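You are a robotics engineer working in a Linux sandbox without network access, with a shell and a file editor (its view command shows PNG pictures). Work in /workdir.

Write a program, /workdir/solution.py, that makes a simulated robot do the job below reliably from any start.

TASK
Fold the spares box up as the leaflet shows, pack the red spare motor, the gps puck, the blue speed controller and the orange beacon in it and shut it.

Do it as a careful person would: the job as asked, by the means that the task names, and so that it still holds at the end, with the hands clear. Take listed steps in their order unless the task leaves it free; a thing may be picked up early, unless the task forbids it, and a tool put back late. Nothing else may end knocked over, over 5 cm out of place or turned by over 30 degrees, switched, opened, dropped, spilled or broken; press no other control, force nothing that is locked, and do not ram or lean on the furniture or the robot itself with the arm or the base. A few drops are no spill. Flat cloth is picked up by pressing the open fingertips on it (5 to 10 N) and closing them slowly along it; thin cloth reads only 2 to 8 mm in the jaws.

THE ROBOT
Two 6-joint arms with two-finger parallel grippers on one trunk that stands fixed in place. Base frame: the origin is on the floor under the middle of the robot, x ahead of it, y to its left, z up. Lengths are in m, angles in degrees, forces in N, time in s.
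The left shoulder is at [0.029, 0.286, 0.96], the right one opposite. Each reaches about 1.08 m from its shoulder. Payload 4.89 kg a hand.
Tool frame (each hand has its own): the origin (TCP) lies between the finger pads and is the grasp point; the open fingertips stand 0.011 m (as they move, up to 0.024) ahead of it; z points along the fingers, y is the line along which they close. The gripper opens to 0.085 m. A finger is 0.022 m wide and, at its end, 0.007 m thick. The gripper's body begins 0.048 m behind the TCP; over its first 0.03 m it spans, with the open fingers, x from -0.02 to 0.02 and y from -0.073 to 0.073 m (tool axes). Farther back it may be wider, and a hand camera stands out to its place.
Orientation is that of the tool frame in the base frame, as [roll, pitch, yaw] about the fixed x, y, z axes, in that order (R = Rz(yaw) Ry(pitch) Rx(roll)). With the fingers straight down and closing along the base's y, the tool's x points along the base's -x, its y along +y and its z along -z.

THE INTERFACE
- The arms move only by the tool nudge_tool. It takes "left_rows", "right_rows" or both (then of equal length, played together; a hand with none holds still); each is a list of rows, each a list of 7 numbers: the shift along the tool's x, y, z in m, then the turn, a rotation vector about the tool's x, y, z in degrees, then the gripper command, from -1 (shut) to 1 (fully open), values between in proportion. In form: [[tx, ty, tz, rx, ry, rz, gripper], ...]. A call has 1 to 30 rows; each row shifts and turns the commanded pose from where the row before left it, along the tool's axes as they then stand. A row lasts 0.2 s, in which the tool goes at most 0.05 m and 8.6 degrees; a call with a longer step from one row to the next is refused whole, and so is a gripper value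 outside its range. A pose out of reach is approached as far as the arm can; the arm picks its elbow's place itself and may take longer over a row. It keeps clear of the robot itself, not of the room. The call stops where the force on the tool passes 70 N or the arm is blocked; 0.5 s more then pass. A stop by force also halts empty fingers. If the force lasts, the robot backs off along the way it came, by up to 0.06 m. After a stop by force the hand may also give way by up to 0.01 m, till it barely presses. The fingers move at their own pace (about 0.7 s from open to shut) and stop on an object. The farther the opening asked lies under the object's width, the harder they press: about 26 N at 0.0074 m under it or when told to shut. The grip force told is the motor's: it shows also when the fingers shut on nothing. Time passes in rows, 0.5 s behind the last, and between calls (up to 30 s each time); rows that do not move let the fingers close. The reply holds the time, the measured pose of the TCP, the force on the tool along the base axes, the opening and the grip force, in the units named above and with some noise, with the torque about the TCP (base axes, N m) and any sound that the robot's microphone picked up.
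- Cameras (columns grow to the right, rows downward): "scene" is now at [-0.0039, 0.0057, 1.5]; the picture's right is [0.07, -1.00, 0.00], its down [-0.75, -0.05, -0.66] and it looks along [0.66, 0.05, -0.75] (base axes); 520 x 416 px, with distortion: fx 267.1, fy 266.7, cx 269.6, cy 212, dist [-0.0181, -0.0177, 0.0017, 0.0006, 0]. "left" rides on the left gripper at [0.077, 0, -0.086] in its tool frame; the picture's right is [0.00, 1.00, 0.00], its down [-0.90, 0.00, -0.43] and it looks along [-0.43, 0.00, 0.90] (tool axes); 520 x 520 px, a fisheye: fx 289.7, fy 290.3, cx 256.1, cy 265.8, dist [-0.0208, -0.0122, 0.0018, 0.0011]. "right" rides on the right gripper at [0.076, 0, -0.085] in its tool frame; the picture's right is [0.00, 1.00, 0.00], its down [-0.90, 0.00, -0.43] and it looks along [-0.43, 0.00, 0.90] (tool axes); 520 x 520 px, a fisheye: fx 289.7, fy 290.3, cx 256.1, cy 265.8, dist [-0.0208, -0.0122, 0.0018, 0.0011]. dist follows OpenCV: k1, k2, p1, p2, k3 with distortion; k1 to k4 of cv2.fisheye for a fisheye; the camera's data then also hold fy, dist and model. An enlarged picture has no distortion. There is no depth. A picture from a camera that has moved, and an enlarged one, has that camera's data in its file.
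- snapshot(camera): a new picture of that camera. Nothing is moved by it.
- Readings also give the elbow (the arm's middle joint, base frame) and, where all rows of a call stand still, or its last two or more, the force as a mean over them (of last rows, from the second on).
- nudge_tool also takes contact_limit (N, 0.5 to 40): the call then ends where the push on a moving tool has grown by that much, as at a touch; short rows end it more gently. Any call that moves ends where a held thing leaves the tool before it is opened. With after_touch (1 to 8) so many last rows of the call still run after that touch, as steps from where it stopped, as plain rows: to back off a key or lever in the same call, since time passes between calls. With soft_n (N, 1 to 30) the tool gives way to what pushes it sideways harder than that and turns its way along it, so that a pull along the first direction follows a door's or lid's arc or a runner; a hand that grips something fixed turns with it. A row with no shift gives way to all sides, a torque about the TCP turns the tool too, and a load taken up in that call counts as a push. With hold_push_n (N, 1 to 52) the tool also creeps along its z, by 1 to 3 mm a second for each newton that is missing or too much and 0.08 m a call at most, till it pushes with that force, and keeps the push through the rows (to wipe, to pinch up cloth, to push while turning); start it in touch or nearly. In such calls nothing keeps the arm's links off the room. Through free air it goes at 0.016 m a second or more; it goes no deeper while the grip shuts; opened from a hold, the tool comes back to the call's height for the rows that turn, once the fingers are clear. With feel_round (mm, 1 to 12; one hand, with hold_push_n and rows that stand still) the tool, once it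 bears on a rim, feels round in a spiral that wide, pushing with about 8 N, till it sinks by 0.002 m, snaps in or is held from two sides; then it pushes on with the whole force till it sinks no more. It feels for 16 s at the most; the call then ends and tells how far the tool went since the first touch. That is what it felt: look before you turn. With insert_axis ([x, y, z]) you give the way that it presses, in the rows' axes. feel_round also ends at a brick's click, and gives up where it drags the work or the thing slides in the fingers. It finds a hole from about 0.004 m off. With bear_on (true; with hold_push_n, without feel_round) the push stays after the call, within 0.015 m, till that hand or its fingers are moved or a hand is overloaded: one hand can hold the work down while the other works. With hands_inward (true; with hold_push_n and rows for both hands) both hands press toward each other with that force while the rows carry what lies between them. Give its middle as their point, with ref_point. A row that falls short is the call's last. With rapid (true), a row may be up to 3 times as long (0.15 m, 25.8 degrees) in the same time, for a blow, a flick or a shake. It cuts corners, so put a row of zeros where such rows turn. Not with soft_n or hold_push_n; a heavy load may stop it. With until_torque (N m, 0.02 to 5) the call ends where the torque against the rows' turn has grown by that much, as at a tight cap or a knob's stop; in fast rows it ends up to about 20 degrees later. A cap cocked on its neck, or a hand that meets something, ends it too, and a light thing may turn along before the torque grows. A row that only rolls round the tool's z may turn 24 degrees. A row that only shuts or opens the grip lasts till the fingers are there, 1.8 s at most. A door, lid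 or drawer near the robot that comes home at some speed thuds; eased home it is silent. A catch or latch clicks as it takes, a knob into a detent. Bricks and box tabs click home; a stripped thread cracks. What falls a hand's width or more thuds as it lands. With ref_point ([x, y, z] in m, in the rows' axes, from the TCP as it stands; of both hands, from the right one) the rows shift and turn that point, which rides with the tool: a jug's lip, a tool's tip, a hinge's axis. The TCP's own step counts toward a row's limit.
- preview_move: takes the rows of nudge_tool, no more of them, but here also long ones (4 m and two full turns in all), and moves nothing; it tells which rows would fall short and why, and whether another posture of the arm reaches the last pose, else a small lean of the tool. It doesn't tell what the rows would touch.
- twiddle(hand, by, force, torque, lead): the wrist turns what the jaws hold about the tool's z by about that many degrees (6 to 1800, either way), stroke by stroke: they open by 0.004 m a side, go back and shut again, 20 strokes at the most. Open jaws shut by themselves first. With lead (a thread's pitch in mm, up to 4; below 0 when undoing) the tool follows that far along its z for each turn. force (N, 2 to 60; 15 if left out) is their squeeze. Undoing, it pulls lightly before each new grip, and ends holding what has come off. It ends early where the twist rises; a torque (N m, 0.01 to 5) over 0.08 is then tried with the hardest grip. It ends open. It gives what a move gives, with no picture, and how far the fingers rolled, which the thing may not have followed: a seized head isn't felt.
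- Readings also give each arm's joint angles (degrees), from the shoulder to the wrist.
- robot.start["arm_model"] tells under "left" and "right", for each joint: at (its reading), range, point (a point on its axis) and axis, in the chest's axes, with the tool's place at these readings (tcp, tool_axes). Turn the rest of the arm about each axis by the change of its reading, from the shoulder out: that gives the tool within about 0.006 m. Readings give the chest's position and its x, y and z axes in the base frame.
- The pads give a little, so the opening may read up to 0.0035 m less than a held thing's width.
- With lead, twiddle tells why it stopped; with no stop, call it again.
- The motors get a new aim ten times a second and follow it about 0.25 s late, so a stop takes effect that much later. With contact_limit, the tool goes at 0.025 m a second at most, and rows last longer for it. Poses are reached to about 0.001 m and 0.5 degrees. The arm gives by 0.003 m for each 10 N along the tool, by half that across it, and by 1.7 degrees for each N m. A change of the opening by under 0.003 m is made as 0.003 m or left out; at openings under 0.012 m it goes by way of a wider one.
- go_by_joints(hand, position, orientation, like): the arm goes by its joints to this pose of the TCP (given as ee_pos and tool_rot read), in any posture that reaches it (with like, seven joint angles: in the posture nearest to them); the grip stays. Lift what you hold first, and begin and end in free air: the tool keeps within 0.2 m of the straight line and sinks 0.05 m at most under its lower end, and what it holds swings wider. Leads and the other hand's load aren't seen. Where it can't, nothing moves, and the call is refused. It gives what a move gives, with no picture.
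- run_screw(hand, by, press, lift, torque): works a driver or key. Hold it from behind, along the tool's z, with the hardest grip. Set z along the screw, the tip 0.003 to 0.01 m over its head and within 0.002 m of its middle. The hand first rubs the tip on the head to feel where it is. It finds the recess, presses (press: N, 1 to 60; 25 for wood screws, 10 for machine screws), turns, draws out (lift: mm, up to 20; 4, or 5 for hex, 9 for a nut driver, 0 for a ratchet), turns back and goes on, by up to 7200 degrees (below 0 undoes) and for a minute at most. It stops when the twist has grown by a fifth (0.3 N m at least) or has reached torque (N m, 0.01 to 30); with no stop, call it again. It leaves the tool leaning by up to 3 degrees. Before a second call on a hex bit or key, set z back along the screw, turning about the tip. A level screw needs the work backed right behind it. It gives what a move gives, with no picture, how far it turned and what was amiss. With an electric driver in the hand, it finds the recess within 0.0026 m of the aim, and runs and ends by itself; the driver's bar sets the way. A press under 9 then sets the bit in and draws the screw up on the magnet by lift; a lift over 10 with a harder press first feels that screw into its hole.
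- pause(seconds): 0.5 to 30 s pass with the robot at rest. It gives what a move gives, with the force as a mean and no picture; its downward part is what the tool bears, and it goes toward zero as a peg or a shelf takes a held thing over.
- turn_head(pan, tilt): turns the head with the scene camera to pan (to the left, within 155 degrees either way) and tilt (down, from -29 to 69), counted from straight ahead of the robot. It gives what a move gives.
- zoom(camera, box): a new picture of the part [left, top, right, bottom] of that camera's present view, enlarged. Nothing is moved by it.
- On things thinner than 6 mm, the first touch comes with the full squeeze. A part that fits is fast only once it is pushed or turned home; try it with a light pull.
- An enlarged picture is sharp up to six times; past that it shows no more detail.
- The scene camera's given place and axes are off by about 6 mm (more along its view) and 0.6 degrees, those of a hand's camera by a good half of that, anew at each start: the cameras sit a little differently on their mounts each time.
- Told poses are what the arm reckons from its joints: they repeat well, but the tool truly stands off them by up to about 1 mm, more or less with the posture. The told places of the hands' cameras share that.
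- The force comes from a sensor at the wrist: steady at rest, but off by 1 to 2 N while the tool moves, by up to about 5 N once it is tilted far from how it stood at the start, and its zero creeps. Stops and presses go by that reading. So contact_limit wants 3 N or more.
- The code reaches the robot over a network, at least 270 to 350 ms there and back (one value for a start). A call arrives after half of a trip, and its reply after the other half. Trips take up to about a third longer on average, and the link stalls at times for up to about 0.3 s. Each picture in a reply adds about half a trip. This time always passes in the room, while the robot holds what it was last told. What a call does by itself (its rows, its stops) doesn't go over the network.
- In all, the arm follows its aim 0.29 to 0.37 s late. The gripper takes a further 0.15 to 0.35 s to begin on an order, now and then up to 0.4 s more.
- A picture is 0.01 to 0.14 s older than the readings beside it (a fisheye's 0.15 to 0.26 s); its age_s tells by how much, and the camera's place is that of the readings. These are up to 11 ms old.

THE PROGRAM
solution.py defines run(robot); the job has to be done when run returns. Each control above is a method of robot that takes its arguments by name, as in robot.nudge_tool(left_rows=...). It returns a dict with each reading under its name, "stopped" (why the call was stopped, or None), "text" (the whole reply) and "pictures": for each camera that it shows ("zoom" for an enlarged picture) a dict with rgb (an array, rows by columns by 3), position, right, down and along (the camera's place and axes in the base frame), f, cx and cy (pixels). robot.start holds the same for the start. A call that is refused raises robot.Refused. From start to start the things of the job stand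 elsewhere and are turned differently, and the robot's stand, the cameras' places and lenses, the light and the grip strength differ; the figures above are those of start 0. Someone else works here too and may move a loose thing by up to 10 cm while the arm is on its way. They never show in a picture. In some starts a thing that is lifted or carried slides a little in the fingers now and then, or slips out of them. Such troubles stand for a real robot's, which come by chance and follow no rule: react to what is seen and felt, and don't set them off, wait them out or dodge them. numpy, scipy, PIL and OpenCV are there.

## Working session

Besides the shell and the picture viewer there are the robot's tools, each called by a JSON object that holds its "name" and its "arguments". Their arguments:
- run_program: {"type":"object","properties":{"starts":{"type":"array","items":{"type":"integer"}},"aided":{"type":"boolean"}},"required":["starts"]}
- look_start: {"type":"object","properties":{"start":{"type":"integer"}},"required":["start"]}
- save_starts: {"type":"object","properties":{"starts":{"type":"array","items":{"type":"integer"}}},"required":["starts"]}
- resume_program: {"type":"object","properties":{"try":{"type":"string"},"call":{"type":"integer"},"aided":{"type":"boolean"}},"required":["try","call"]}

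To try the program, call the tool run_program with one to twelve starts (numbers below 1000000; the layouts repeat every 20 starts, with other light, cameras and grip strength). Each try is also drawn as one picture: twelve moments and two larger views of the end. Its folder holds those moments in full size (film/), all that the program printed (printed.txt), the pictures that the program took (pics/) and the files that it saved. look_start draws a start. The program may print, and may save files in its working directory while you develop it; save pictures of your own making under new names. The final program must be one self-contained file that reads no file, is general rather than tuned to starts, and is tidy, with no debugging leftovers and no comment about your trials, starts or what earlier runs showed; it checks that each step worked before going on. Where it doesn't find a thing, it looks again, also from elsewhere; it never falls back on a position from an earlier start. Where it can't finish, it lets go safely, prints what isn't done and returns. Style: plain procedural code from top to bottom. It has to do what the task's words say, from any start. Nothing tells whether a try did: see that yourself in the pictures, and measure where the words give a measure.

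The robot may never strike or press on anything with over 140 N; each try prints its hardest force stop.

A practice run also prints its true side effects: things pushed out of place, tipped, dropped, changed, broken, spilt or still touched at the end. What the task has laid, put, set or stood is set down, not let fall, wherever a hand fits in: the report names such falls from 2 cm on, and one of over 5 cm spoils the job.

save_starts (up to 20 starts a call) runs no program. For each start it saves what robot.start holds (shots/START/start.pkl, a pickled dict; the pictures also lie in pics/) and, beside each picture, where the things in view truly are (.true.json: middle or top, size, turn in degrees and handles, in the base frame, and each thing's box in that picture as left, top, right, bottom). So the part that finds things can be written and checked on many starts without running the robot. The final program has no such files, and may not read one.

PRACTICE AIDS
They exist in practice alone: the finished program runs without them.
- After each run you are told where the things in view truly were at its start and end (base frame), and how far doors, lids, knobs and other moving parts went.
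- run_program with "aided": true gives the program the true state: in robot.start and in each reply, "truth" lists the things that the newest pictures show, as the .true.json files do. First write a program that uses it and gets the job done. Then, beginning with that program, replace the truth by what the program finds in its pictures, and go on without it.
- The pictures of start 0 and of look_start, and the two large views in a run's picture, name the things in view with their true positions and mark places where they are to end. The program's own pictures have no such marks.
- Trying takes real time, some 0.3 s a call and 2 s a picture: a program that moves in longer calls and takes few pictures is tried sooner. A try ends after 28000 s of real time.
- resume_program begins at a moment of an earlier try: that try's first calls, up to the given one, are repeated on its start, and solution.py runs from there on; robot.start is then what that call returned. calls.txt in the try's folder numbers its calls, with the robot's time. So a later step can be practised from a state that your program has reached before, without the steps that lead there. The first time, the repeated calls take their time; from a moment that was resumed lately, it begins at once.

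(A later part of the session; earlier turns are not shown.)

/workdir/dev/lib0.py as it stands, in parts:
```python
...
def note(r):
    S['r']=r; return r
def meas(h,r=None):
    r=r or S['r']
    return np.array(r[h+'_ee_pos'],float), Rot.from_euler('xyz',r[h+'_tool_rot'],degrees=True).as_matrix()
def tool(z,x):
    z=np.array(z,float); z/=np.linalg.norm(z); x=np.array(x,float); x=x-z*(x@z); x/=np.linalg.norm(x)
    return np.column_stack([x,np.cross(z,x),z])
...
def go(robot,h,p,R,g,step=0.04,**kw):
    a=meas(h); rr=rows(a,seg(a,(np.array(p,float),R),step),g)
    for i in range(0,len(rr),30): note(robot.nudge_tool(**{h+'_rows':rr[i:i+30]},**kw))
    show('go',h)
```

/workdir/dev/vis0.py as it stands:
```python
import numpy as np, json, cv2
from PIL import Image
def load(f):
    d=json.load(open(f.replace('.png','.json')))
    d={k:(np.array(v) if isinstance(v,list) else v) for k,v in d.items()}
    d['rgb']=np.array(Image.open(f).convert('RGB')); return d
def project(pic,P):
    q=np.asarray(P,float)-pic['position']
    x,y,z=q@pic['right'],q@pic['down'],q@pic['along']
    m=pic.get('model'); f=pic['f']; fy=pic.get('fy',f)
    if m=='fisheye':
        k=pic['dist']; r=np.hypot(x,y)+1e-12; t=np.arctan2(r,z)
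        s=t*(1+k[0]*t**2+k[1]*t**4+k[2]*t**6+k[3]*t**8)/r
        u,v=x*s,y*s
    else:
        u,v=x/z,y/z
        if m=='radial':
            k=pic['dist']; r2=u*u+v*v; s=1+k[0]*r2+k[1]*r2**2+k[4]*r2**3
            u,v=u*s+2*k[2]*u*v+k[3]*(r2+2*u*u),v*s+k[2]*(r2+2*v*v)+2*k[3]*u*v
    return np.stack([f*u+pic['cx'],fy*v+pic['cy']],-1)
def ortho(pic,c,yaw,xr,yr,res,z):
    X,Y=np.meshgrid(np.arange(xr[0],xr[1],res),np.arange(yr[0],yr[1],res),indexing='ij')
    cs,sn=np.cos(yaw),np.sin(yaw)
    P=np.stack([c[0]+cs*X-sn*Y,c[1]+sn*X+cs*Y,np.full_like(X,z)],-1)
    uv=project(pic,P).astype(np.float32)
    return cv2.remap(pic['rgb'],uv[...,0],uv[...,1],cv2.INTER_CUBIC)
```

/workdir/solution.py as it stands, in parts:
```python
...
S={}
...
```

View /workdir/pics/m.png

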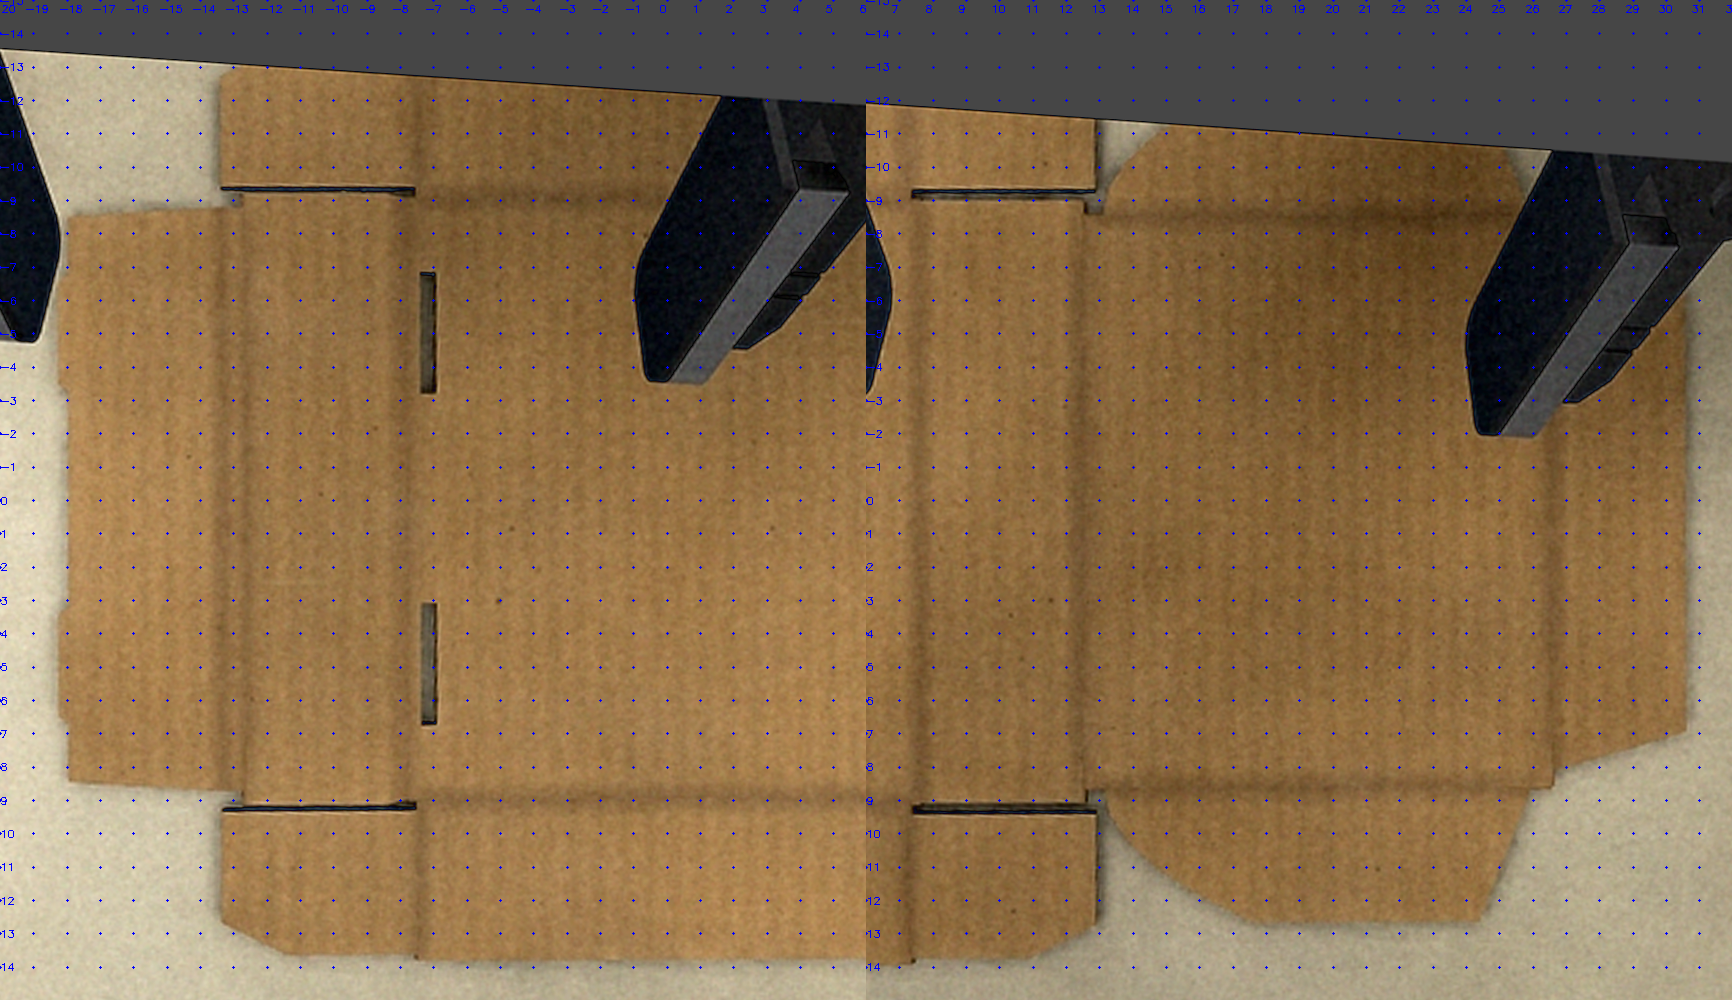

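```bash
cd /workdir; cat dev/lib0.py dev/vis0.py > solution.py; cat >> solution.py <<'E'
import pickle
def run(robot):
    note(robot.start)
    sc=robot.start['pictures']['scene']
    go(robot,'left',[0.6,0.5,1.05],meas('left')[1],1)
    p=np.array([0.58,-0.02,0.93])
    v=p-sc['position']; v/=np.linalg.norm(v)
    z=np.cross(v,[0,1,0]); z=z*np.sign(-z[2])
    out=[]
    def shot():
        uv=project(sc,meas('right')[0]-0.045*meas('right')[1][:,2])
        r=robot.zoom(camera='scene',box=[uv[0]-45,uv[1]-36,uv[0]+45,uv[1]+36])
        out.append((r['pictures']['zoom'],meas('right',r),r['right_gripper_width']))
    R=tool([0,1,0],-v)
    R=tool(np.cross(v,np.cross([0,1,0],v)),-v)
    for g in (1,0,-1):
        go(robot,'right',p,R,g); note(robot.nudge_tool(right_rows=[[0,0,0,0,0,0,g]]*2)); shot()
    R=R@Rot.from_euler('z',90,degrees=True).as_matrix()
    for g in (-1,1):
        go(robot,'right',p,R,g); note(robot.nudge_tool(right_rows=[[0,0,0,0,0,0,g]]*2)); shot()
    pickle.dump(out,open('grip.pkl','wb'))
E
```

```text
(no output)
```

{"name": "run_program", "arguments": {"starts": [2]}}

```text
start 2: the program crashed; ended at 8 s after 4 calls; force stops 0; side effects: none; picture: runs/004_start2/film.png
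truly, at the start (base frame, m): spares box middle [0.529, 0.071, 0.741], turned -176.0 degrees; red spare motor middle [0.662, -0.229, 0.751], turned 39.0 degrees; spares box inside top [0.529, 0.069, 0.743], turned -176.0 degrees; gps puck middle [0.754, -0.094, 0.749], turned -155.0 degrees; blue speed controller middle [0.755, 0.121, 0.748], turned 7.0 degrees; orange beacon middle [0.639, 0.31, 0.749], turned -103.0 degrees; spares box lid flap middle [0.548, -0.217, 0.741], turned to 0.0 degrees (shut 90.0, open 0.0); spares box left lid wing middle [0.647, -0.122, 0.741], turned to 0.0 degrees (shut 90.0, open 0.0); spares box lid middle [0.542, -0.126, 0.741], turned to 0.0 degrees (shut 90.0, open 0.0); spares box left front ear middle [0.638, 0.18, 0.741], turned to -0.0 degrees (shut 90.0, open 0.0); spares box left back ear middle [0.651, -0.022, 0.741], turned to 0.0 degrees (shut 90.0, open 0.0); gps mast middle [0.827, 0.667, 0.79], turned 90.0 degrees; spares box inner wall middle [0.519, 0.227, 0.741], turned to 0.0 degrees (shut 90.0, open 0.0); spares box right lid wing middle [0.436, -0.136, 0.741], turned to 0.0 degrees (shut 90.0, open 0.0); spares box wall top middle [0.521, 0.2, 0.741], turned to -0.0 degrees (shut 90.0, open 0.0); spares box back wall middle [0.536, -0.03, 0.741], turned to -0.0 degrees (shut 90.0, open 0.0)
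truly, at the end (base frame, m): spares box middle [0.529, 0.071, 0.741], turned -176.0 degrees; red spare motor middle [0.662, -0.229, 0.751], turned 39.0 degrees; spares box inside top [0.529, 0.069, 0.743], turned -176.0 degrees; gps puck middle [0.754, -0.094, 0.749], turned -155.0 degrees; blue speed controller middle [0.755, 0.121, 0.748], turned 7.0 degrees; orange beacon middle [0.639, 0.31, 0.749], turned -103.0 degrees; spares box back wall middle [0.536, -0.03, 0.741], turned to -0.0 degrees (shut 90.0, open 0.0); spares box left back ear middle [0.651, -0.022, 0.741], turned to 0.0 degrees (shut 90.0, open 0.0); spares box lid middle [0.542, -0.126, 0.741], turned to 0.0 degrees (shut 90.0, open 0.0); spares box left lid wing middle [0.647, -0.122, 0.741], turned to 0.0 degrees (shut 90.0, open 0.0); spares box left side middle [0.645, 0.078, 0.741], turned to 0.0 degrees (shut 90.0, open 0.0); spares box right back ear middle [0.42, -0.037, 0.741], turned to 0.0 degrees (shut 90.0, open 0.0); spares box right lid wing middle [0.436, -0.136, 0.741], turned to 0.0 degrees (shut 90.0, open 0.0); spares box right side middle [0.413, 0.063, 0.741], turned to 0.0 degrees (shut 90.0, open 0.0); spares box lid flap middle [0.548, -0.217, 0.741], turned to 0.0 degrees (shut 90.0, open 0.0); spares box front wall middle [0.523, 0.172, 0.741], turned to -0.0 degrees (shut 90.0, open 0.0)
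truly, parts that move: spares box lid flap turns from 90 (shut) to 0 (open) degrees: 0 at the start, 0 to 0 on the way, 0 at the end; spares box left lid wing turns from 90 (shut) to 0 (open) degrees: 0 at the start, 0 to 0 on the way, 0 at the end; spares box lid turns from 90 (shut) to 0 (open) degrees: 0 at the start, 0 to 0 on the way, 0 at the end; spares box left front ear turns from 90 (shut) to 0 (open) degrees: -0 at the start, -0 to -0 on the way, -0 at the end; spares box left back ear turns from 90 (shut) to 0 (open) degrees: 0 at the start, 0 to 0 on the way, 0 at the end; spares box inner wall turns from 90 (shut) to 0 (open) degrees: 0 at the start, 0 to 0 on the way, 0 at the end; spares box right lid wing turns from 90 (shut) to 0 (open) degrees: 0 at the start, 0 to 0 on the way, 0 at the end; spares box wall top turns from 90 (shut) to 0 (open) degrees: -0 at the start, -0 to -0 on the way, -0 at the end
go t 2.5 left [0.6006, 0.4995, 1.0498] [180.0, 0.0, -180.0] F [-0.3, -0.2, 0.8] T [0.0, -0.06, -0.02] w 0.0853 stop None []
go t 6.4 right [0.5822, -0.0272, 0.9321] [95.1, -42.9, 176.1] F [-0.3, 1.4, 0.7] T [-0.18, 0.06, -0.02] w 0.0853 stop None []
Traceback (most recent call last):
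  File "solution.py", line 70, in run
    go(robot,'right',p,R,g); note(robot.nudge_tool(right_rows=[[0,0,0,0,0,0,g]]*2)); shot()
                                                                                     ~~~~^^
  File "solution.py", line 66, in shot
    out.append((r['pictures']['zoom'],meas('right',r),r['right_gripper_width']))
                                      ~~~~^^^^^^^^^^^
  File "solution.py", line 8, in meas
    return np.array(r[h+'_ee_pos'],float), Rot.from_euler('xyz',r[h+'_tool_rot'],degrees=True).as_matrix()
                    ~^^^^^^^^^^^^^
KeyError: 'right_ee_pos'
```

```bash
cd /workdir; python3 - <<'E'
s=open('solution.py').read()
s=s.replace("meas('right',r),r['right_gripper_width']","meas('right'),S['r']['right_gripper_width']").replace("R=tool(np.cross(v,np.cross([0,1,0],v)),-v)","R=tool(z,-v)").replace("p=np.array([0.58,-0.02,0.93])","p=np.array([0.42,-0.05,0.9])")
open('solution.py','w').write(s)
E
```

```text
(no output)
```

{"name": "run_program", "arguments": {"starts": [2]}}

```text
start 2: the program ran to its end; ended at 22 s after 16 calls; force stops 0; side effects: none; picture: runs/005_start2/film.png
truly, at the start (base frame, m): spares box middle [0.529, 0.071, 0.741], turned -176.0 degrees; red spare motor middle [0.662, -0.229, 0.751], turned 39.0 degrees; spares box inside top [0.529, 0.069, 0.743], turned -176.0 degrees; gps puck middle [0.754, -0.094, 0.749], turned -155.0 degrees; blue speed controller middle [0.755, 0.121, 0.748], turned 7.0 degrees; orange beacon middle [0.639, 0.31, 0.749], turned -103.0 degrees; spares box lid flap middle [0.548, -0.217, 0.741], turned to 0.0 degrees (shut 90.0, open 0.0); spares box left lid wing middle [0.647, -0.122, 0.741], turned to 0.0 degrees (shut 90.0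, open 0.0); spares box lid middle [0.542, -0.126, 0.741], turned to 0.0 degrees (shut 90.0, open 0.0); spares box left front ear middle [0.638, 0.18, 0.741], turned to -0.0 degrees (shut 90.0, open 0.0); spares box left back ear middle [0.651, -0.022, 0.741], turned to 0.0 degrees (shut 90.0, open 0.0); gps mast middle [0.827, 0.667, 0.79], turned 90.0 degrees; spares box inner wall middle [0.519, 0.227, 0.741], turned to 0.0 degrees (shut 90.0, open 0.0); spares box right lid wing middle [0.436, -0.136, 0.741], turned to 0.0 degrees (shut 90.0, open 0.0); spares box wall top middle [0.521, 0.2, 0.741], turned to -0.0 degrees (shut 90.0, open 0.0); spares box back wall middle [0.536, -0.03, 0.741], turned to -0.0 degrees (shut 90.0, open 0.0)
truly, at the end (base frame, m): spares box middle [0.529, 0.071, 0.741], turned -176.0 degrees; red spare motor middle [0.662, -0.229, 0.751], turned 39.0 degrees; spares box inside top [0.529, 0.069, 0.743], turned -176.0 degrees; gps puck middle [0.754, -0.094, 0.749], turned -155.0 degrees; blue speed controller middle [0.755, 0.121, 0.748], turned 7.0 degrees; orange beacon middle [0.639, 0.31, 0.749], turned -103.0 degrees; spares box right back ear middle [0.42, -0.037, 0.741], turned to 0.0 degrees (shut 90.0, open 0.0); spares box right lid wing middle [0.436, -0.136, 0.741], turned to 0.0 degrees (shut 90.0, open 0.0); spares box right side middle [0.413, 0.063, 0.741], turned to 0.0 degrees (shut 90.0, open 0.0); spares box back wall middle [0.536, -0.03, 0.741], turned to -0.0 degrees (shut 90.0, open 0.0); spares box lid middle [0.542, -0.126, 0.741], turned to 0.0 degrees (shut 90.0, open 0.0); spares box lid flap middle [0.548, -0.217, 0.741], turned to 0.0 degrees (shut 90.0, open 0.0); spares box right front ear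 middle [0.407, 0.166, 0.741], turned to -0.0 degrees (shut 90.0, open 0.0); spares box left back ear middle [0.651, -0.022, 0.741], turned to 0.0 degrees (shut 90.0, open 0.0); spares box left lid wing middle [0.647, -0.122, 0.741], turned to 0.0 degrees (shut 90.0, open 0.0); spares box front wall middle [0.523, 0.172, 0.741], turned to -0.0 degrees (shut 90.0, open 0.0)
truly, parts that move: spares box lid flap turns from 90 (shut) to 0 (open) degrees: 0 at the start, 0 to 0 on the way, 0 at the end; spares box left lid wing turns from 90 (shut) to 0 (open) degrees: 0 at the start, 0 to 0 on the way, 0 at the end; spares box lid turns from 90 (shut) to 0 (open) degrees: 0 at the start, 0 to 0 on the way, 0 at the end; spares box left front ear turns from 90 (shut) to 0 (open) degrees: -0 at the start, -0 to -0 on the way, -0 at the end; spares box left back ear turns from 90 (shut) to 0 (open) degrees: 0 at the start, 0 to 0 on the way, 0 at the end; spares box inner wall turns from 90 (shut) to 0 (open) degrees: 0 at the start, 0 to 0 on the way, 0 at the end; spares box right lid wing turns from 90 (shut) to 0 (open) degrees: 0 at the start, 0 to 0 on the way, 0 at the end; spares box wall top turns from 90 (shut) to 0 (open) degrees: -0 at the start, -0 to -0 on the way, -0 at the end
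go t 1.6 left [0.6, 0.4998, 1.05] [-179.8, 0.2, 180.0] F [0.5, 0.1, 0.2] T [0.0, 0.06, -0.02] w 0.0853 stop None []
go t 4.3 right [0.4194, -0.0506, 0.9011] [-173.5, -54.1, 172.4] F [-0.4, -0.8, 0.3] T [0.02, -0.1, -0.04] w 0.0853 stop None []
go t 7.8 right [0.4196, -0.0494, 0.8995] [-173.7, -54.2, 172.4] F [-0.3, -0.7, 0.5] T [0.02, -0.11, -0.04] w 0.0428 stop None []
go t 11.4 right [0.4197, -0.0505, 0.8995] [-174.6, -54.3, 173.1] F [-0.6, -0.6, 0.9] T [0.01, -0.17, -0.03] w 0.0 stop None []
go t 16.7 right [0.42, -0.0503, 0.8995] [-125.4, 4.0, 87.5] F [-1.0, -1.0, 0.7] T [0.04, -0.19, -0.08] w 0.0 stop None []
go t 20.2 right [0.42, -0.0497, 0.9003] [-125.8, 3.5, 87.3] F [-0.6, -1.1, 0.6] T [0.05, -0.14, -0.08] w 0.0848 stop None []
```

```bash
cd /workdir; python3 - <<'E'
import sys,pickle,glob; sys.path.insert(0,'dev')
from vis0 import *
D=pickle.load(open(sorted(glob.glob('runs/*/grip.pkl'))[-1],'rb'))
res=0.0004; out=[]
for k,(pic,(p,R),w) in enumerate(D):
    Z,U=np.meshgrid(np.arange(-0.16,0.05,res),np.arange(-0.11,0.11,res),indexing='ij')
    ax=R[:,1] if k<3 else R[:,0]
    P=p+Z[...,None]*R[:,2]+U[...,None]*ax
    uv=project(pic,P).astype(np.float32)
    im=cv2.remap(pic['rgb'],uv[...,0],uv[...,1],cv2.INTER_CUBIC)
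    im=(255*(im/255.)**0.55).astype(np.uint8)
    for z in range(-16,5):
        for u in range(-11,11): cv2.circle(im,(int((u+11)*25),int((z+16)*25)),1,(255,0,0) if z and u else (0,255,0),-1)
        cv2.putText(im,str(z),(0,(z+16)*25+4),0,0.35,(255,255,0))
    cv2.putText(im,str(w),(60,20),0,0.5,(255,255,0))
    out.append(im)
out.append(out[0]*0)
Image.fromarray(np.vstack([np.hstack(out[:3]),np.hstack(out[3:])])).save('pics/m.png')
E
```

```text
(no output)
```

View /workdir/pics/m.png

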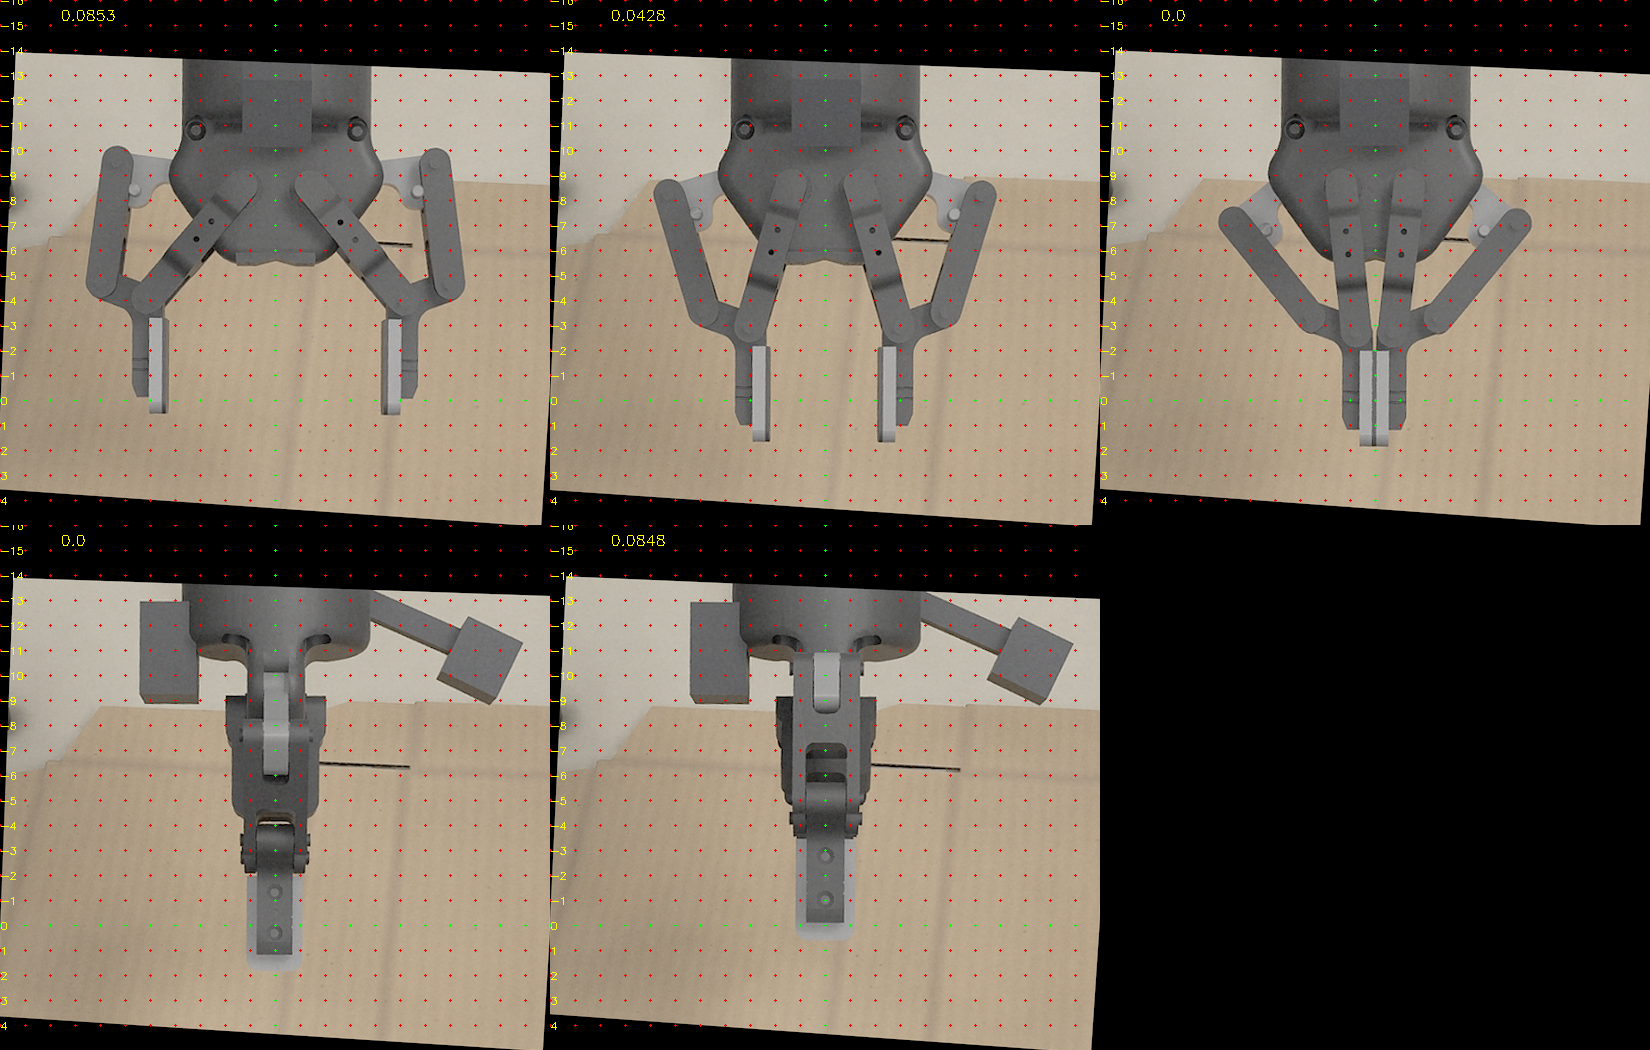

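```bash
cd /workdir; cat > dev/lib1.py <<'E'
import numpy as np, time
from scipy.spatial.transform import Rotation as Rot
S={}; CMD={}; GRIP={'left':1,'right':1}; BOX={}
TABLE=0.74
def meas(h,r=None):
    r=r or S['r']
    return np.array(r[h+'_ee_pos'],float), Rot.from_euler('xyz',r[h+'_tool_rot'],degrees=True).as_matrix()
def init(robot):
    S['robot']=robot; S['r']=robot.start
    if 'left_ee_pos' not in robot.start: S['r']=robot.pause(seconds=0.5)
    for h in ('left','right'):
        CMD[h]=meas(h); w=S['r'][h+'_gripper_width']; GRIP[h]=-1 if w<0.004 else min(1,w/0.0425-1)
def Rz(a): return Rot.from_euler('z',a,degrees=True).as_matrix()
def Rx(a): return Rot.from_euler('x',a,degrees=True).as_matrix()
def Ry(a): return Rot.from_euler('y',a,degrees=True).as_matrix()
def setbox(x,y,yaw): BOX['p']=np.array([x,y,TABLE]); BOX['R']=Rz(yaw)
def tool(z,x):
    z=np.array(z,float); z/=np.linalg.norm(z); x=np.array(x,float); x=x-z*(x@z); x/=np.linalg.norm(x)
    return np.column_stack([x,np.cross(z,x),z])
def tipz(g):
    w=(g+1)*0.0425
    return 0.0238-0.057+np.sqrt(0.0571**2-(w/2-0.0055)**2)+0.0002
def B(p,R,off=(0,0,0),g=-1):
    """box-frame point (mm) of the tip feature `off` (mm, tool axes from tip centre) -> TCP pose"""
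    Rw=BOX['R']@R
    return (BOX['p']+BOX['R']@np.array(p,float)/1000-Rw@(np.array(off,float)/1000+[0,0,tipz(g)]),Rw,g)
def tipbox(h,off=(0,0,0),pose=None):
    p,R=pose or meas(h)
    return BOX['R'].T@(p+R@(np.array(off,float)/1000+[0,0,tipz(GRIP[h])])-BOX['p'])*1000
def seg(a,b,step=0.04,turn=8.0,n=None):
    p0,R0=a[:2]; p1,R1,g=b
    v=Rot.from_matrix(R0.T@R1).as_rotvec()
    n=n or max(1,int(np.ceil(max(np.linalg.norm(p1-p0)/step,np.degrees(np.linalg.norm(v))/turn)-1e-9)))
    return [(p0+(p1-p0)*k/n,R0@Rot.from_rotvec(v*k/n).as_matrix(),g) for k in range(1,n+1)]
def rows(a,path):
    out=[]
    for b in path:
        out.append([*map(float,a[1].T@(b[0]-a[0])),*map(float,Rot.from_matrix(a[1].T@b[1]).as_rotvec(degrees=True)),float(b[2])]); a=b
    return out
def force(h):
    r=S['r']; return np.array(r.get(h+'_mean force',r[h+'_contact_force']),float)
def show(tag,hs=('left','right')):
    r=S['r']; s=f"[{S.get('n',0)}] {tag}"
    for h in hs:
        e=BOX['R'].T@(meas(h)[0]-CMD[h][0])*1000
        s+=f" |{h[0]} tip {np.round(tipbox(h),1)} err {np.round(e,1)} F {np.round(BOX['R'].T@force(h),1)} w {r[h+'_gripper_width']*1000:.0f}"
    if r['stopped']: s+=' STOP '+r['stopped'][:110]
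    for l in r['text'].split('\n'):
        if any(k in l for k in ('sound','heard','click','short','thud')): s+=' ## '+l[:200]
    print(s)
def move(tag='',step=0.04,turn=8.0,still=0,quiet=False,left=None,right=None,**kw):
    P={}
    for h,w in (('left',left),('right',right)):
        if w is not None: P[h]=[w] if isinstance(w,tuple) else list(w)
    N=max(map(len,P.values()))
    out={h:[] for h in P}; cur={h:CMD[h] for h in P}
    for k in range(N):
        tg={h:P[h][min(k,len(P[h])-1)] for h in P}
        n=max(len(seg(cur[h],tg[h],step,turn)) for h in P)
        for h in P: out[h]+=seg(cur[h],tg[h],n=n); cur[h]=tg[h]
    for h in P: out[h]+=[out[h][-1]]*still
    n=len(next(iter(out.values())))
    for i in range(0,n,30):
        r=S['r']=S['robot'].nudge_tool(**{h+'_rows':rows(CMD[h],out[h][i:i+30]) for h in P},**kw); S['n']=S.get('n',0)+1
        for h in P:
            ch=out[h][i:i+30]
            if r['stopped']:
                pts=[CMD[h]]+ch; m=meas(h)[0]; best=None
                for a,b in zip(pts,pts[1:]):
                    d=b[0]-a[0]; t=np.clip((m-a[0])@d/max(d@d,1e-12),0,1); e=np.linalg.norm(a[0]+t*d-m)
                    if best is None or e<best[0]: best=(e,a[0]+t*d,a[1]@Rot.from_rotvec(t*Rot.from_matrix(a[1].T@b[1]).as_rotvec()).as_matrix(),b[2])
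                CMD[h]=best[1:3] if best[0]<0.004 else meas(h); GRIP[h]=best[3]
            else: CMD[h]=ch[-1][:2]; GRIP[h]=ch[-1][2]
        if r['stopped']: break
    if not quiet: show(tag,list(P))
    return r['stopped']
def rel(h,d,g=None):
    return (CMD[h][0]+BOX['R']@np.array(d,float)/1000,CMD[h][1],GRIP[h] if g is None else g)
def look(tag='',cam='scene',size=0.2,at=(0,0,20)):
    robot=S['robot']
    if cam=='scene':
        sc=S.get('sc')
        if sc is None: sc=S['sc']=robot.snapshot(camera='scene')['pictures']['scene']; S['n']=S.get('n',0)+1
        P=BOX['p']+BOX['R']@np.array(at)/1000
        uv=project(sc,P); w=size*sc['f']/np.linalg.norm(P-sc['position'])
        r=robot.zoom(camera='scene',box=[uv[0]-w,uv[1]-0.8*w,uv[0]+w,uv[1]+0.8*w])
    else: r=robot.snapshot(camera=cam)
    S['n']=S.get('n',0)+1
    T=r.get('truth') or []
    if isinstance(T,dict): T=T.get('things',[])
    print(f"[{S['n']}] LOOK {tag}:",'; '.join((t['name'].replace('spares box ','')+' %.0f'%t['now']) if 'now' in t else f"box {t['centre']} {t['yaw']} tilt {t['tilt']}" for t in T if t['name']=='spares box' or abs(t.get('now',0))>0.6))
    return r
E
cat > dev/e.py <<'E'
def run(robot):
    init(robot); setbox(0.529,0.071,-176.2)
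    Rh=tool([0,-0.5,-0.866],[0,1,0])
    move('hold',right=[B([0,90,200],Rh),B([30,90,12],Rh,off=(11,0,0))],left=B([200,-50,200],tool([-0.5,0,-0.866],[1,0,0])))
    move('press',right=B([30,90,-3],Rh,off=(11,0,0)),step=0.002,contact_limit=4)
    move('press',right=rel('right',[0,0,-5]),still=3)
    a=30
    Rl=tool([-np.sin(np.radians(a)),0,-np.cos(np.radians(a))],[1,0,0])
    o=(11,0,0)
    move('down',left=B([158,-30,10],Rl,o))
    move('table',left=B([158,-30,-3],Rl,o),step=0.002,contact_limit=3)
    print(tipbox('left',o))
    look('touch')
    move('up',left=rel('left',[0,0,0.7]),still=2)
    Rl=tool([0,0,-1],[1,0,0]); o=(-11,0,0)
    move('vert',left=[rel('left',[0,0,10]),B([146,-30,8],Rl,o)])
    move('table',left=B([146,-30,-3],Rl,o),step=0.002,contact_limit=3)
    move('up',left=rel('left',[0,0,0.7]),still=2)
    move('edge',left=rel('left',[-12,0,0]),step=0.001,contact_limit=3)
    move('edge',left=rel('left',[-0.7,0,0]),still=3)
    p=tipbox('left',o,CMD['left']); print(p); L=p[0]-91.5
    def arc(t): t=np.radians(t); return B([91.5+L*np.cos(t),-30,p[2]+L*np.sin(t)],Rl,o)
    for t0,t1 in ((0,10),(10,25),(25,45)):
        move('arc',left=[arc(t) for t in np.linspace(t0,t1,6)[1:]],still=3)
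        look(t1)
    move('away',left=rel('left',[30,0,0]),still=3)
    look('released')
E
cat dev/vis0.py dev/lib1.py dev/e.py > solution.py
```

```text
(no output)
```

{"name": "run_program", "arguments": {"starts": [2], "aided": true}}

```text
start 2: the program ran to its end; ended at 37 s after 21 calls; force stops 0; side effects: spares box back is still touched; picture: runs/006_start2/film.png
truly, at the start (base frame, m): spares box middle [0.529, 0.071, 0.741], turned -176.0 degrees; red spare motor middle [0.662, -0.229, 0.751], turned 39.0 degrees; spares box inside top [0.529, 0.069, 0.743], turned -176.0 degrees; gps puck middle [0.754, -0.094, 0.749], turned -155.0 degrees; blue speed controller middle [0.755, 0.121, 0.748], turned 7.0 degrees; orange beacon middle [0.639, 0.31, 0.749], turned -103.0 degrees; spares box lid flap middle [0.548, -0.217, 0.741], turned to 0.0 degrees (shut 90.0, open 0.0); spares box left lid wing middle [0.647, -0.122, 0.741], turned to 0.0 degrees (shut 90.0, open 0.0); spares box lid middle [0.542, -0.126, 0.741], turned to 0.0 degrees (shut 90.0, open 0.0); spares box left front ear middle [0.638, 0.18, 0.741], turned to -0.0 degrees (shut 90.0, open 0.0); spares box left back ear middle [0.651, -0.022, 0.741], turned to 0.0 degrees (shut 90.0, open 0.0); gps mast middle [0.827, 0.667, 0.79], turned 90.0 degrees; spares box inner wall middle [0.519, 0.227, 0.741], turned to 0.0 degrees (shut 90.0, open 0.0); spares box right lid wing middle [0.436, -0.136, 0.741], turned to 0.0 degrees (shut 90.0, open 0.0); spares box wall top middle [0.521, 0.2, 0.741], turned to -0.0 degrees (shut 90.0, open 0.0); spares box back wall middle [0.536, -0.03, 0.741], turned to -0.0 degrees (shut 90.0, open 0.0)
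truly, at the end (base frame, m): spares box middle [0.535, 0.07, 0.741], turned -178.0 degrees; red spare motor middle [0.662, -0.229, 0.751], turned 39.0 degrees; spares box inside top [0.535, 0.068, 0.743], turned -178.0 degrees; gps puck middle [0.754, -0.094, 0.749], turned -155.0 degrees; blue speed controller middle [0.755, 0.121, 0.748], turned 7.0 degrees; orange beacon middle [0.639, 0.31, 0.749], turned -103.0 degrees; spares box back wall middle [0.54, -0.031, 0.741], turned to 0.0 degrees (shut 90.0, open 0.0); spares box right side middle [0.419, 0.065, 0.741], turned to 0.0 degrees (shut 90.0, open 0.0); spares box right back ear middle [0.424, -0.036, 0.742], turned to 0.0 degrees (shut 90.0, open 0.0); spares box right front ear middle [0.415, 0.167, 0.742], turned to 0.0 degrees (shut 90.0, open 0.0); spares box lid middle [0.544, -0.127, 0.741], turned to -0.0 degrees (shut 90.0, open 0.0); spares box right lid wing middle [0.438, -0.135, 0.742], turned to 0.0 degrees (shut 90.0, open 0.0); spares box left back ear middle [0.655, -0.026, 0.742], turned to 0.0 degrees (shut 90.0, open 0.0); spares box left side middle [0.651, 0.075, 0.742], turned to 0.0 degrees (shut 90.0, open 0.0); spares box left lid wing middle [0.649, -0.126, 0.741], turned to 0.0 degrees (shut 90.0, open 0.0); spares box front wall middle [0.531, 0.171, 0.741], turned to -0.0 degrees (shut 90.0, open 0.0)
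truly, parts that move: spares box lid flap turns from 90 (shut) to 0 (open) degrees: 0 at the start, 0 to 0 on the way, -0 at the end; spares box left lid wing turns from 90 (shut) to 0 (open) degrees: 0 at the start, 0 to 0 on the way, 0 at the end; spares box lid turns from 90 (shut) to 0 (open) degrees: 0 at the start, 0 to 0 on the way, -0 at the end; spares box left front ear turns from 90 (shut) to 0 (open) degrees: -0 at the start, -0 to -0 on the way, -0 at the end; spares box left back ear turns from 90 (shut) to 0 (open) degrees: 0 at the start, 0 to 0 on the way, 0 at the end; spares box inner wall turns from 90 (shut) to 0 (open) degrees: 0 at the start, 0 to 0 on the way, 0 at the end; spares box right lid wing turns from 90 (shut) to 0 (open) degrees: 0 at the start, 0 to 0 on the way, 0 at the end; spares box wall top turns from 90 (shut) to 0 (open) degrees: -0 at the start, -0 to -0 on the way, -0 at the end
[1] hold |l tip [200.1 -49.4 199.8] err [ 0.1  0.6 -0.1] F [ 0.4  0.2 -0.1] w 0 |r tip [30.2 80.4 17.2] err [ 0.2 -0.1 -0.3] F [ 0.1 -0.6 -0.1] w 0
[2] press |r tip [30.  80.8  8.8] err [-0.1  0.3  0. ] F [ 0.1 -0.4  0.7] w 0 STOP stopped in row 8 (right hand): the force on the tool changed by as much as was asked; the commanded pose now l
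[3] press |r tip [29.9 80.8  8.4] err [-0.1  0.4  4.6] F [ 2.7 -0.2 12. ] w 0
[4] down |l tip [149.1 -29.6  15.5] err [0.5 0.5 0.1] F [0.4 0.4 0.2] w 0
[5] table |l tip [149.1 -30.    5.2] err [0.6 0.1 0. ] F [0.3 0.4 0.1] w 0 STOP stopped in row 7 (left hand): the force on the tool changed by as much as was asked; the commanded pose now li
[158.67015144 -30.00909459  -0.24934028]
[7] LOOK touch: box [0.529, 0.071, 0.741] -176.0 tilt 0
[8] up |l tip [148.9 -30.    5.2] err [ 0.4  0.1 -0.7] F [0.7 0.3 0.1] w 0
[9] vert |l tip [157.7 -29.9   8.1] err [0.7 0.1 0.1] F [-0.1  0.4  0.2] w 0
[10] table |l tip [ 1.573e+02 -2.990e+01 -1.000e-01] err [0.3 0.1 0. ] F [-0.1  0.1  0.9] w 0 STOP stopped in row 6 (left hand): the force on the tool changed by as much as was asked; the commanded pose now li
[11] up |l tip [157.6 -29.5   1. ] err [0.5 0.5 0.4] F [0.1 0.1 0.3] w 0
[12] edge |l tip [145.7 -30.    0.9] err [ 0.6 -0.   0.3] F [0.4 0.6 0.2] w 0
[13] edge |l tip [145.1 -30.1   0.7] err [ 0.7 -0.1  0.1] F [0.4 0.1 0.3] w 0
[133.3        -30.           0.56550343]
[14] arc |l tip [144.2 -29.9   8.3] err [0.5 0.1 0.4] F [0.2 0.5 0.1] w 0
[15] LOOK 10: box [0.535, 0.07, 0.741] -178.0 tilt 0
[16] arc |l tip [140.8 -30.2  17.7] err [ 0.3 -0.2 -0.6] F [-0.3  0.4  0.8] w 0
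[17] LOOK 25: box [0.535, 0.07, 0.741] -178.0 tilt 0
[18] arc |l tip [132.3 -30.   29.9] err [ 0.1 -0.  -0.3] F [0.2 0.1 0.5] w 0
[19] LOOK 45: box [0.535, 0.07, 0.741] -178.0 tilt 0
[20] away |l tip [162.9 -29.8  29.8] err [ 0.7  0.2 -0.4] F [0.2 0.3 0.5] w 0
[21] LOOK released: box [0.535, 0.07, 0.741] -178.0 tilt 0
```

```bash
cd /workdir; sed -i 's/^import numpy as np, time$/import numpy as np, time\nnp.set_printoptions(suppress=True)/' dev/lib1.py; cat > dev/e.py <<'E'
def run(robot):
    init(robot); setbox(0.529,0.071,-176.2)
    Rh=tool([0.34,0,-0.94],[-1,0,0])
    move('hold',right=[B([-20,20,200],Rh,g=1),B([-20,20,12],Rh,off=(11,0,0),g=1)],left=B([220,-150,200],tool([0,0,-1],[1,0,0])))
    move('press',right=B([-20,20,-3],Rh,off=(11,0,0),g=1),step=0.002,contact_limit=4)
    move('press',right=rel('right',[0,0,-6]),still=3)
    Rl=tool([0,0,-1],[1,0,0]); o=(-11,0,0)
    move('vert',left=[B([146,0,200],Rl,o),B([146,0,8],Rl,o)])
    move('table',left=B([146,0,-3],Rl,o),step=0.002,contact_limit=3)
    move('up',left=rel('left',[0,0,0.4]),still=2)
    move('edge',left=rel('left',[-12,0,0]),step=0.001,contact_limit=3)
    move('edge',left=rel('left',[-0.7,0,0]),still=3)
    p=tipbox('left',o,CMD['left']); print(p); L=p[0]-91.5
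    def arc(t): t=np.radians(t); return B([91.5+L*np.cos(t),0,p[2]+L*np.sin(t)],Rl,o)
    for t0,t1 in ((0,10),(10,25),(25,45)):
        move('arc',left=[arc(t) for t in np.linspace(t0,t1,6)[1:]],still=3)
        look(t1)
    move('away',left=rel('left',[30,0,0]),still=3)
    look('released')
E
cat dev/vis0.py dev/lib1.py dev/e.py > solution.py
```

```text
(no output)
```

{"name": "run_program", "arguments": {"starts": [2], "aided": true}}

```text
start 2: the program ran to its end; ended at 32 s after 17 calls; force stops 0; side effects: none; picture: runs/007_start2/film.png
truly, at the start (base frame, m): spares box middle [0.529, 0.071, 0.741], turned -176.0 degrees; red spare motor middle [0.662, -0.229, 0.751], turned 39.0 degrees; spares box inside top [0.529, 0.069, 0.743], turned -176.0 degrees; gps puck middle [0.754, -0.094, 0.749], turned -155.0 degrees; blue speed controller middle [0.755, 0.121, 0.748], turned 7.0 degrees; orange beacon middle [0.639, 0.31, 0.749], turned -103.0 degrees; spares box lid flap middle [0.548, -0.217, 0.741], turned to 0.0 degrees (shut 90.0, open 0.0); spares box left lid wing middle [0.647, -0.122, 0.741], turned to 0.0 degrees (shut 90.0, open 0.0); spares box lid middle [0.542, -0.126, 0.741], turned to 0.0 degrees (shut 90.0, open 0.0); spares box left front ear middle [0.638, 0.18, 0.741], turned to -0.0 degrees (shut 90.0, open 0.0); spares box left back ear middle [0.651, -0.022, 0.741], turned to 0.0 degrees (shut 90.0, open 0.0); gps mast middle [0.827, 0.667, 0.79], turned 90.0 degrees; spares box inner wall middle [0.519, 0.227, 0.741], turned to 0.0 degrees (shut 90.0, open 0.0); spares box right lid wing middle [0.436, -0.136, 0.741], turned to 0.0 degrees (shut 90.0, open 0.0); spares box wall top middle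 [0.521, 0.2, 0.741], turned to -0.0 degrees (shut 90.0, open 0.0); spares box back wall middle [0.536, -0.03, 0.741], turned to -0.0 degrees (shut 90.0, open 0.0)
truly, at the end (base frame, m): spares box middle [0.529, 0.071, 0.741], turned -176.0 degrees; red spare motor middle [0.662, -0.229, 0.751], turned 39.0 degrees; spares box inside top [0.529, 0.069, 0.743], turned -176.0 degrees; gps puck middle [0.754, -0.094, 0.749], turned -155.0 degrees; blue speed controller middle [0.755, 0.121, 0.748], turned 7.0 degrees; orange beacon middle [0.639, 0.31, 0.749], turned -103.0 degrees; spares box right side middle [0.413, 0.063, 0.741], turned to 0.0 degrees (shut 90.0, open 0.0); spares box right front ear middle [0.407, 0.166, 0.741], turned to -0.0 degrees (shut 90.0, open 0.0); spares box right back ear middle [0.42, -0.037, 0.741], turned to 0.0 degrees (shut 90.0, open 0.0); spares box front wall middle [0.523, 0.172, 0.741], turned to -0.0 degrees (shut 90.0, open 0.0); spares box wall top middle [0.521, 0.2, 0.741], turned to -0.0 degrees (shut 90.0, open 0.0); spares box back wall middle [0.536, -0.03, 0.741], turned to -0.0 degrees (shut 90.0, open 0.0); spares box inner wall middle [0.519, 0.227, 0.741], turned to 0.0 degrees (shut 90.0, open 0.0); spares box left back ear middle [0.651, -0.022, 0.741], turned to 0.0 degrees (shut 90.0, open 0.0); spares box left side middle [0.645, 0.078, 0.741], turned to 0.0 degrees (shut 90.0, open 0.0); spares box right lid wing middle [0.436, -0.136, 0.741], turned to 0.0 degrees (shut 90.0, open 0.0)
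truly, parts that move: spares box lid flap turns from 90 (shut) to 0 (open) degrees: 0 at the start, 0 to 0 on the way, 0 at the end; spares box left lid wing turns from 90 (shut) to 0 (open) degrees: 0 at the start, 0 to 0 on the way, 0 at the end; spares box lid turns from 90 (shut) to 0 (open) degrees: 0 at the start, 0 to 0 on the way, 0 at the end; spares box left front ear turns from 90 (shut) to 0 (open) degrees: -0 at the start, -0 to -0 on the way, -0 at the end; spares box left back ear turns from 90 (shut) to 0 (open) degrees: 0 at the start, 0 to 0 on the way, 0 at the end; spares box inner wall turns from 90 (shut) to 0 (open) degrees: 0 at the start, 0 to 0 on the way, 0 at the end; spares box right lid wing turns from 90 (shut) to 0 (open) degrees: 0 at the start, 0 to 0 on the way, 0 at the end; spares box wall top turns from 90 (shut) to 0 (open) degrees: -0 at the start, -0 to -0 on the way, -0 at the end
[1] hold |l tip [ 167.2 -170.5  207.5] err [-52.7 -20.6   7.5] F [-0.6  0.   0.4] w 0 |r tip [-34.2  71.1 206.8] err [-24.4  50.3 191.1] F [ 0.   0.4 -0.6] w 85 ## right hand out of reach, approached as far as the arm can: row 20 (row 20: joint 6 at its end (1 is at the shoulder); short by 0.007 m and 4.0 degrees)
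[2] press |r tip [-33.1  71.3 192.1] err [-23.3  50.5 191.4] F [0.4 0.5 0.5] w 85
[3] press |r tip [-33.   70.9 186.8] err [-23.2  50.1 192.1] F [-0.1  0.4 -0.2] w 85
[4] vert |l tip [104.8 -19.1  16.4] err [-52.2 -19.2   8.4] F [ 0.3 -0.1  0.7] w 0
[5] table |l tip [104.5 -19.3   5.1] err [-52.5 -19.4   8.1] F [0.  0.  0.5] w 0
[6] up |l tip [104.5 -19.3   5.1] err [-52.5 -19.4   7.7] F [-0.1  0.1  0.5] w 0
[7] edge |l tip [ 93.2 -19.6   5.2] err [-51.8 -19.7   7.8] F [-0.  -0.1  0.1] w 0
[8] edge |l tip [ 92.5 -19.4   5.2] err [-51.8 -19.5   7.8] F [-0.2 -0.1  0.2] w 0
[133.3   0.   -2.6]
[9] arc |l tip [ 91.3 -19.6  12.9] err [-52.4 -19.7   8.2] F [0.1 0.  0.1] w 0
[11] LOOK 10: box [0.529, 0.071, 0.741] -176.0 tilt 0
[12] arc |l tip [ 88.7 -19.6  22.7] err [-51.7 -19.7   7.6] F [-0.1 -0.2 -0. ] w 0
[13] LOOK 25: box [0.529, 0.071, 0.741] -176.0 tilt 0
[14] arc |l tip [ 80.7 -19.9  34.4] err [-51.4 -20.    7.4] F [-0.   0.   0.6] w 0
[15] LOOK 45: box [0.529, 0.071, 0.741] -176.0 tilt 0
[16] away |l tip [110.1 -19.7  35.2] err [-51.9 -19.7   8.2] F [ 0.1 -0.   0.6] w 0
[17] LOOK released: box [0.529, 0.071, 0.741] -176.0 tilt 0
```

```bash
cd /workdir; python3 - <<'E'
s=open('dev/lib1.py').read()
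s=s.replace("        for h in P:\n            ch=","        if 'out of reach' in r['text']:\n            show(tag,list(P)); raise SystemExit('short')\n        for h in P:\n            ch=")
open('dev/lib1.py','w').write(s)
s=open('dev/e.py').read()
s=s.replace("Rh=tool([0.34,0,-0.94],[-1,0,0])","Rh=tool([0.34,0,-0.94],[1,0,0])").replace("off=(11,0,0)","off=(-11,0,0)").replace("[-20,20,","[-50,20,")
open('dev/e.py','w').write(s)
E
cat dev/vis0.py dev/lib1.py dev/e.py > solution.py
```

```text
(no output)
```

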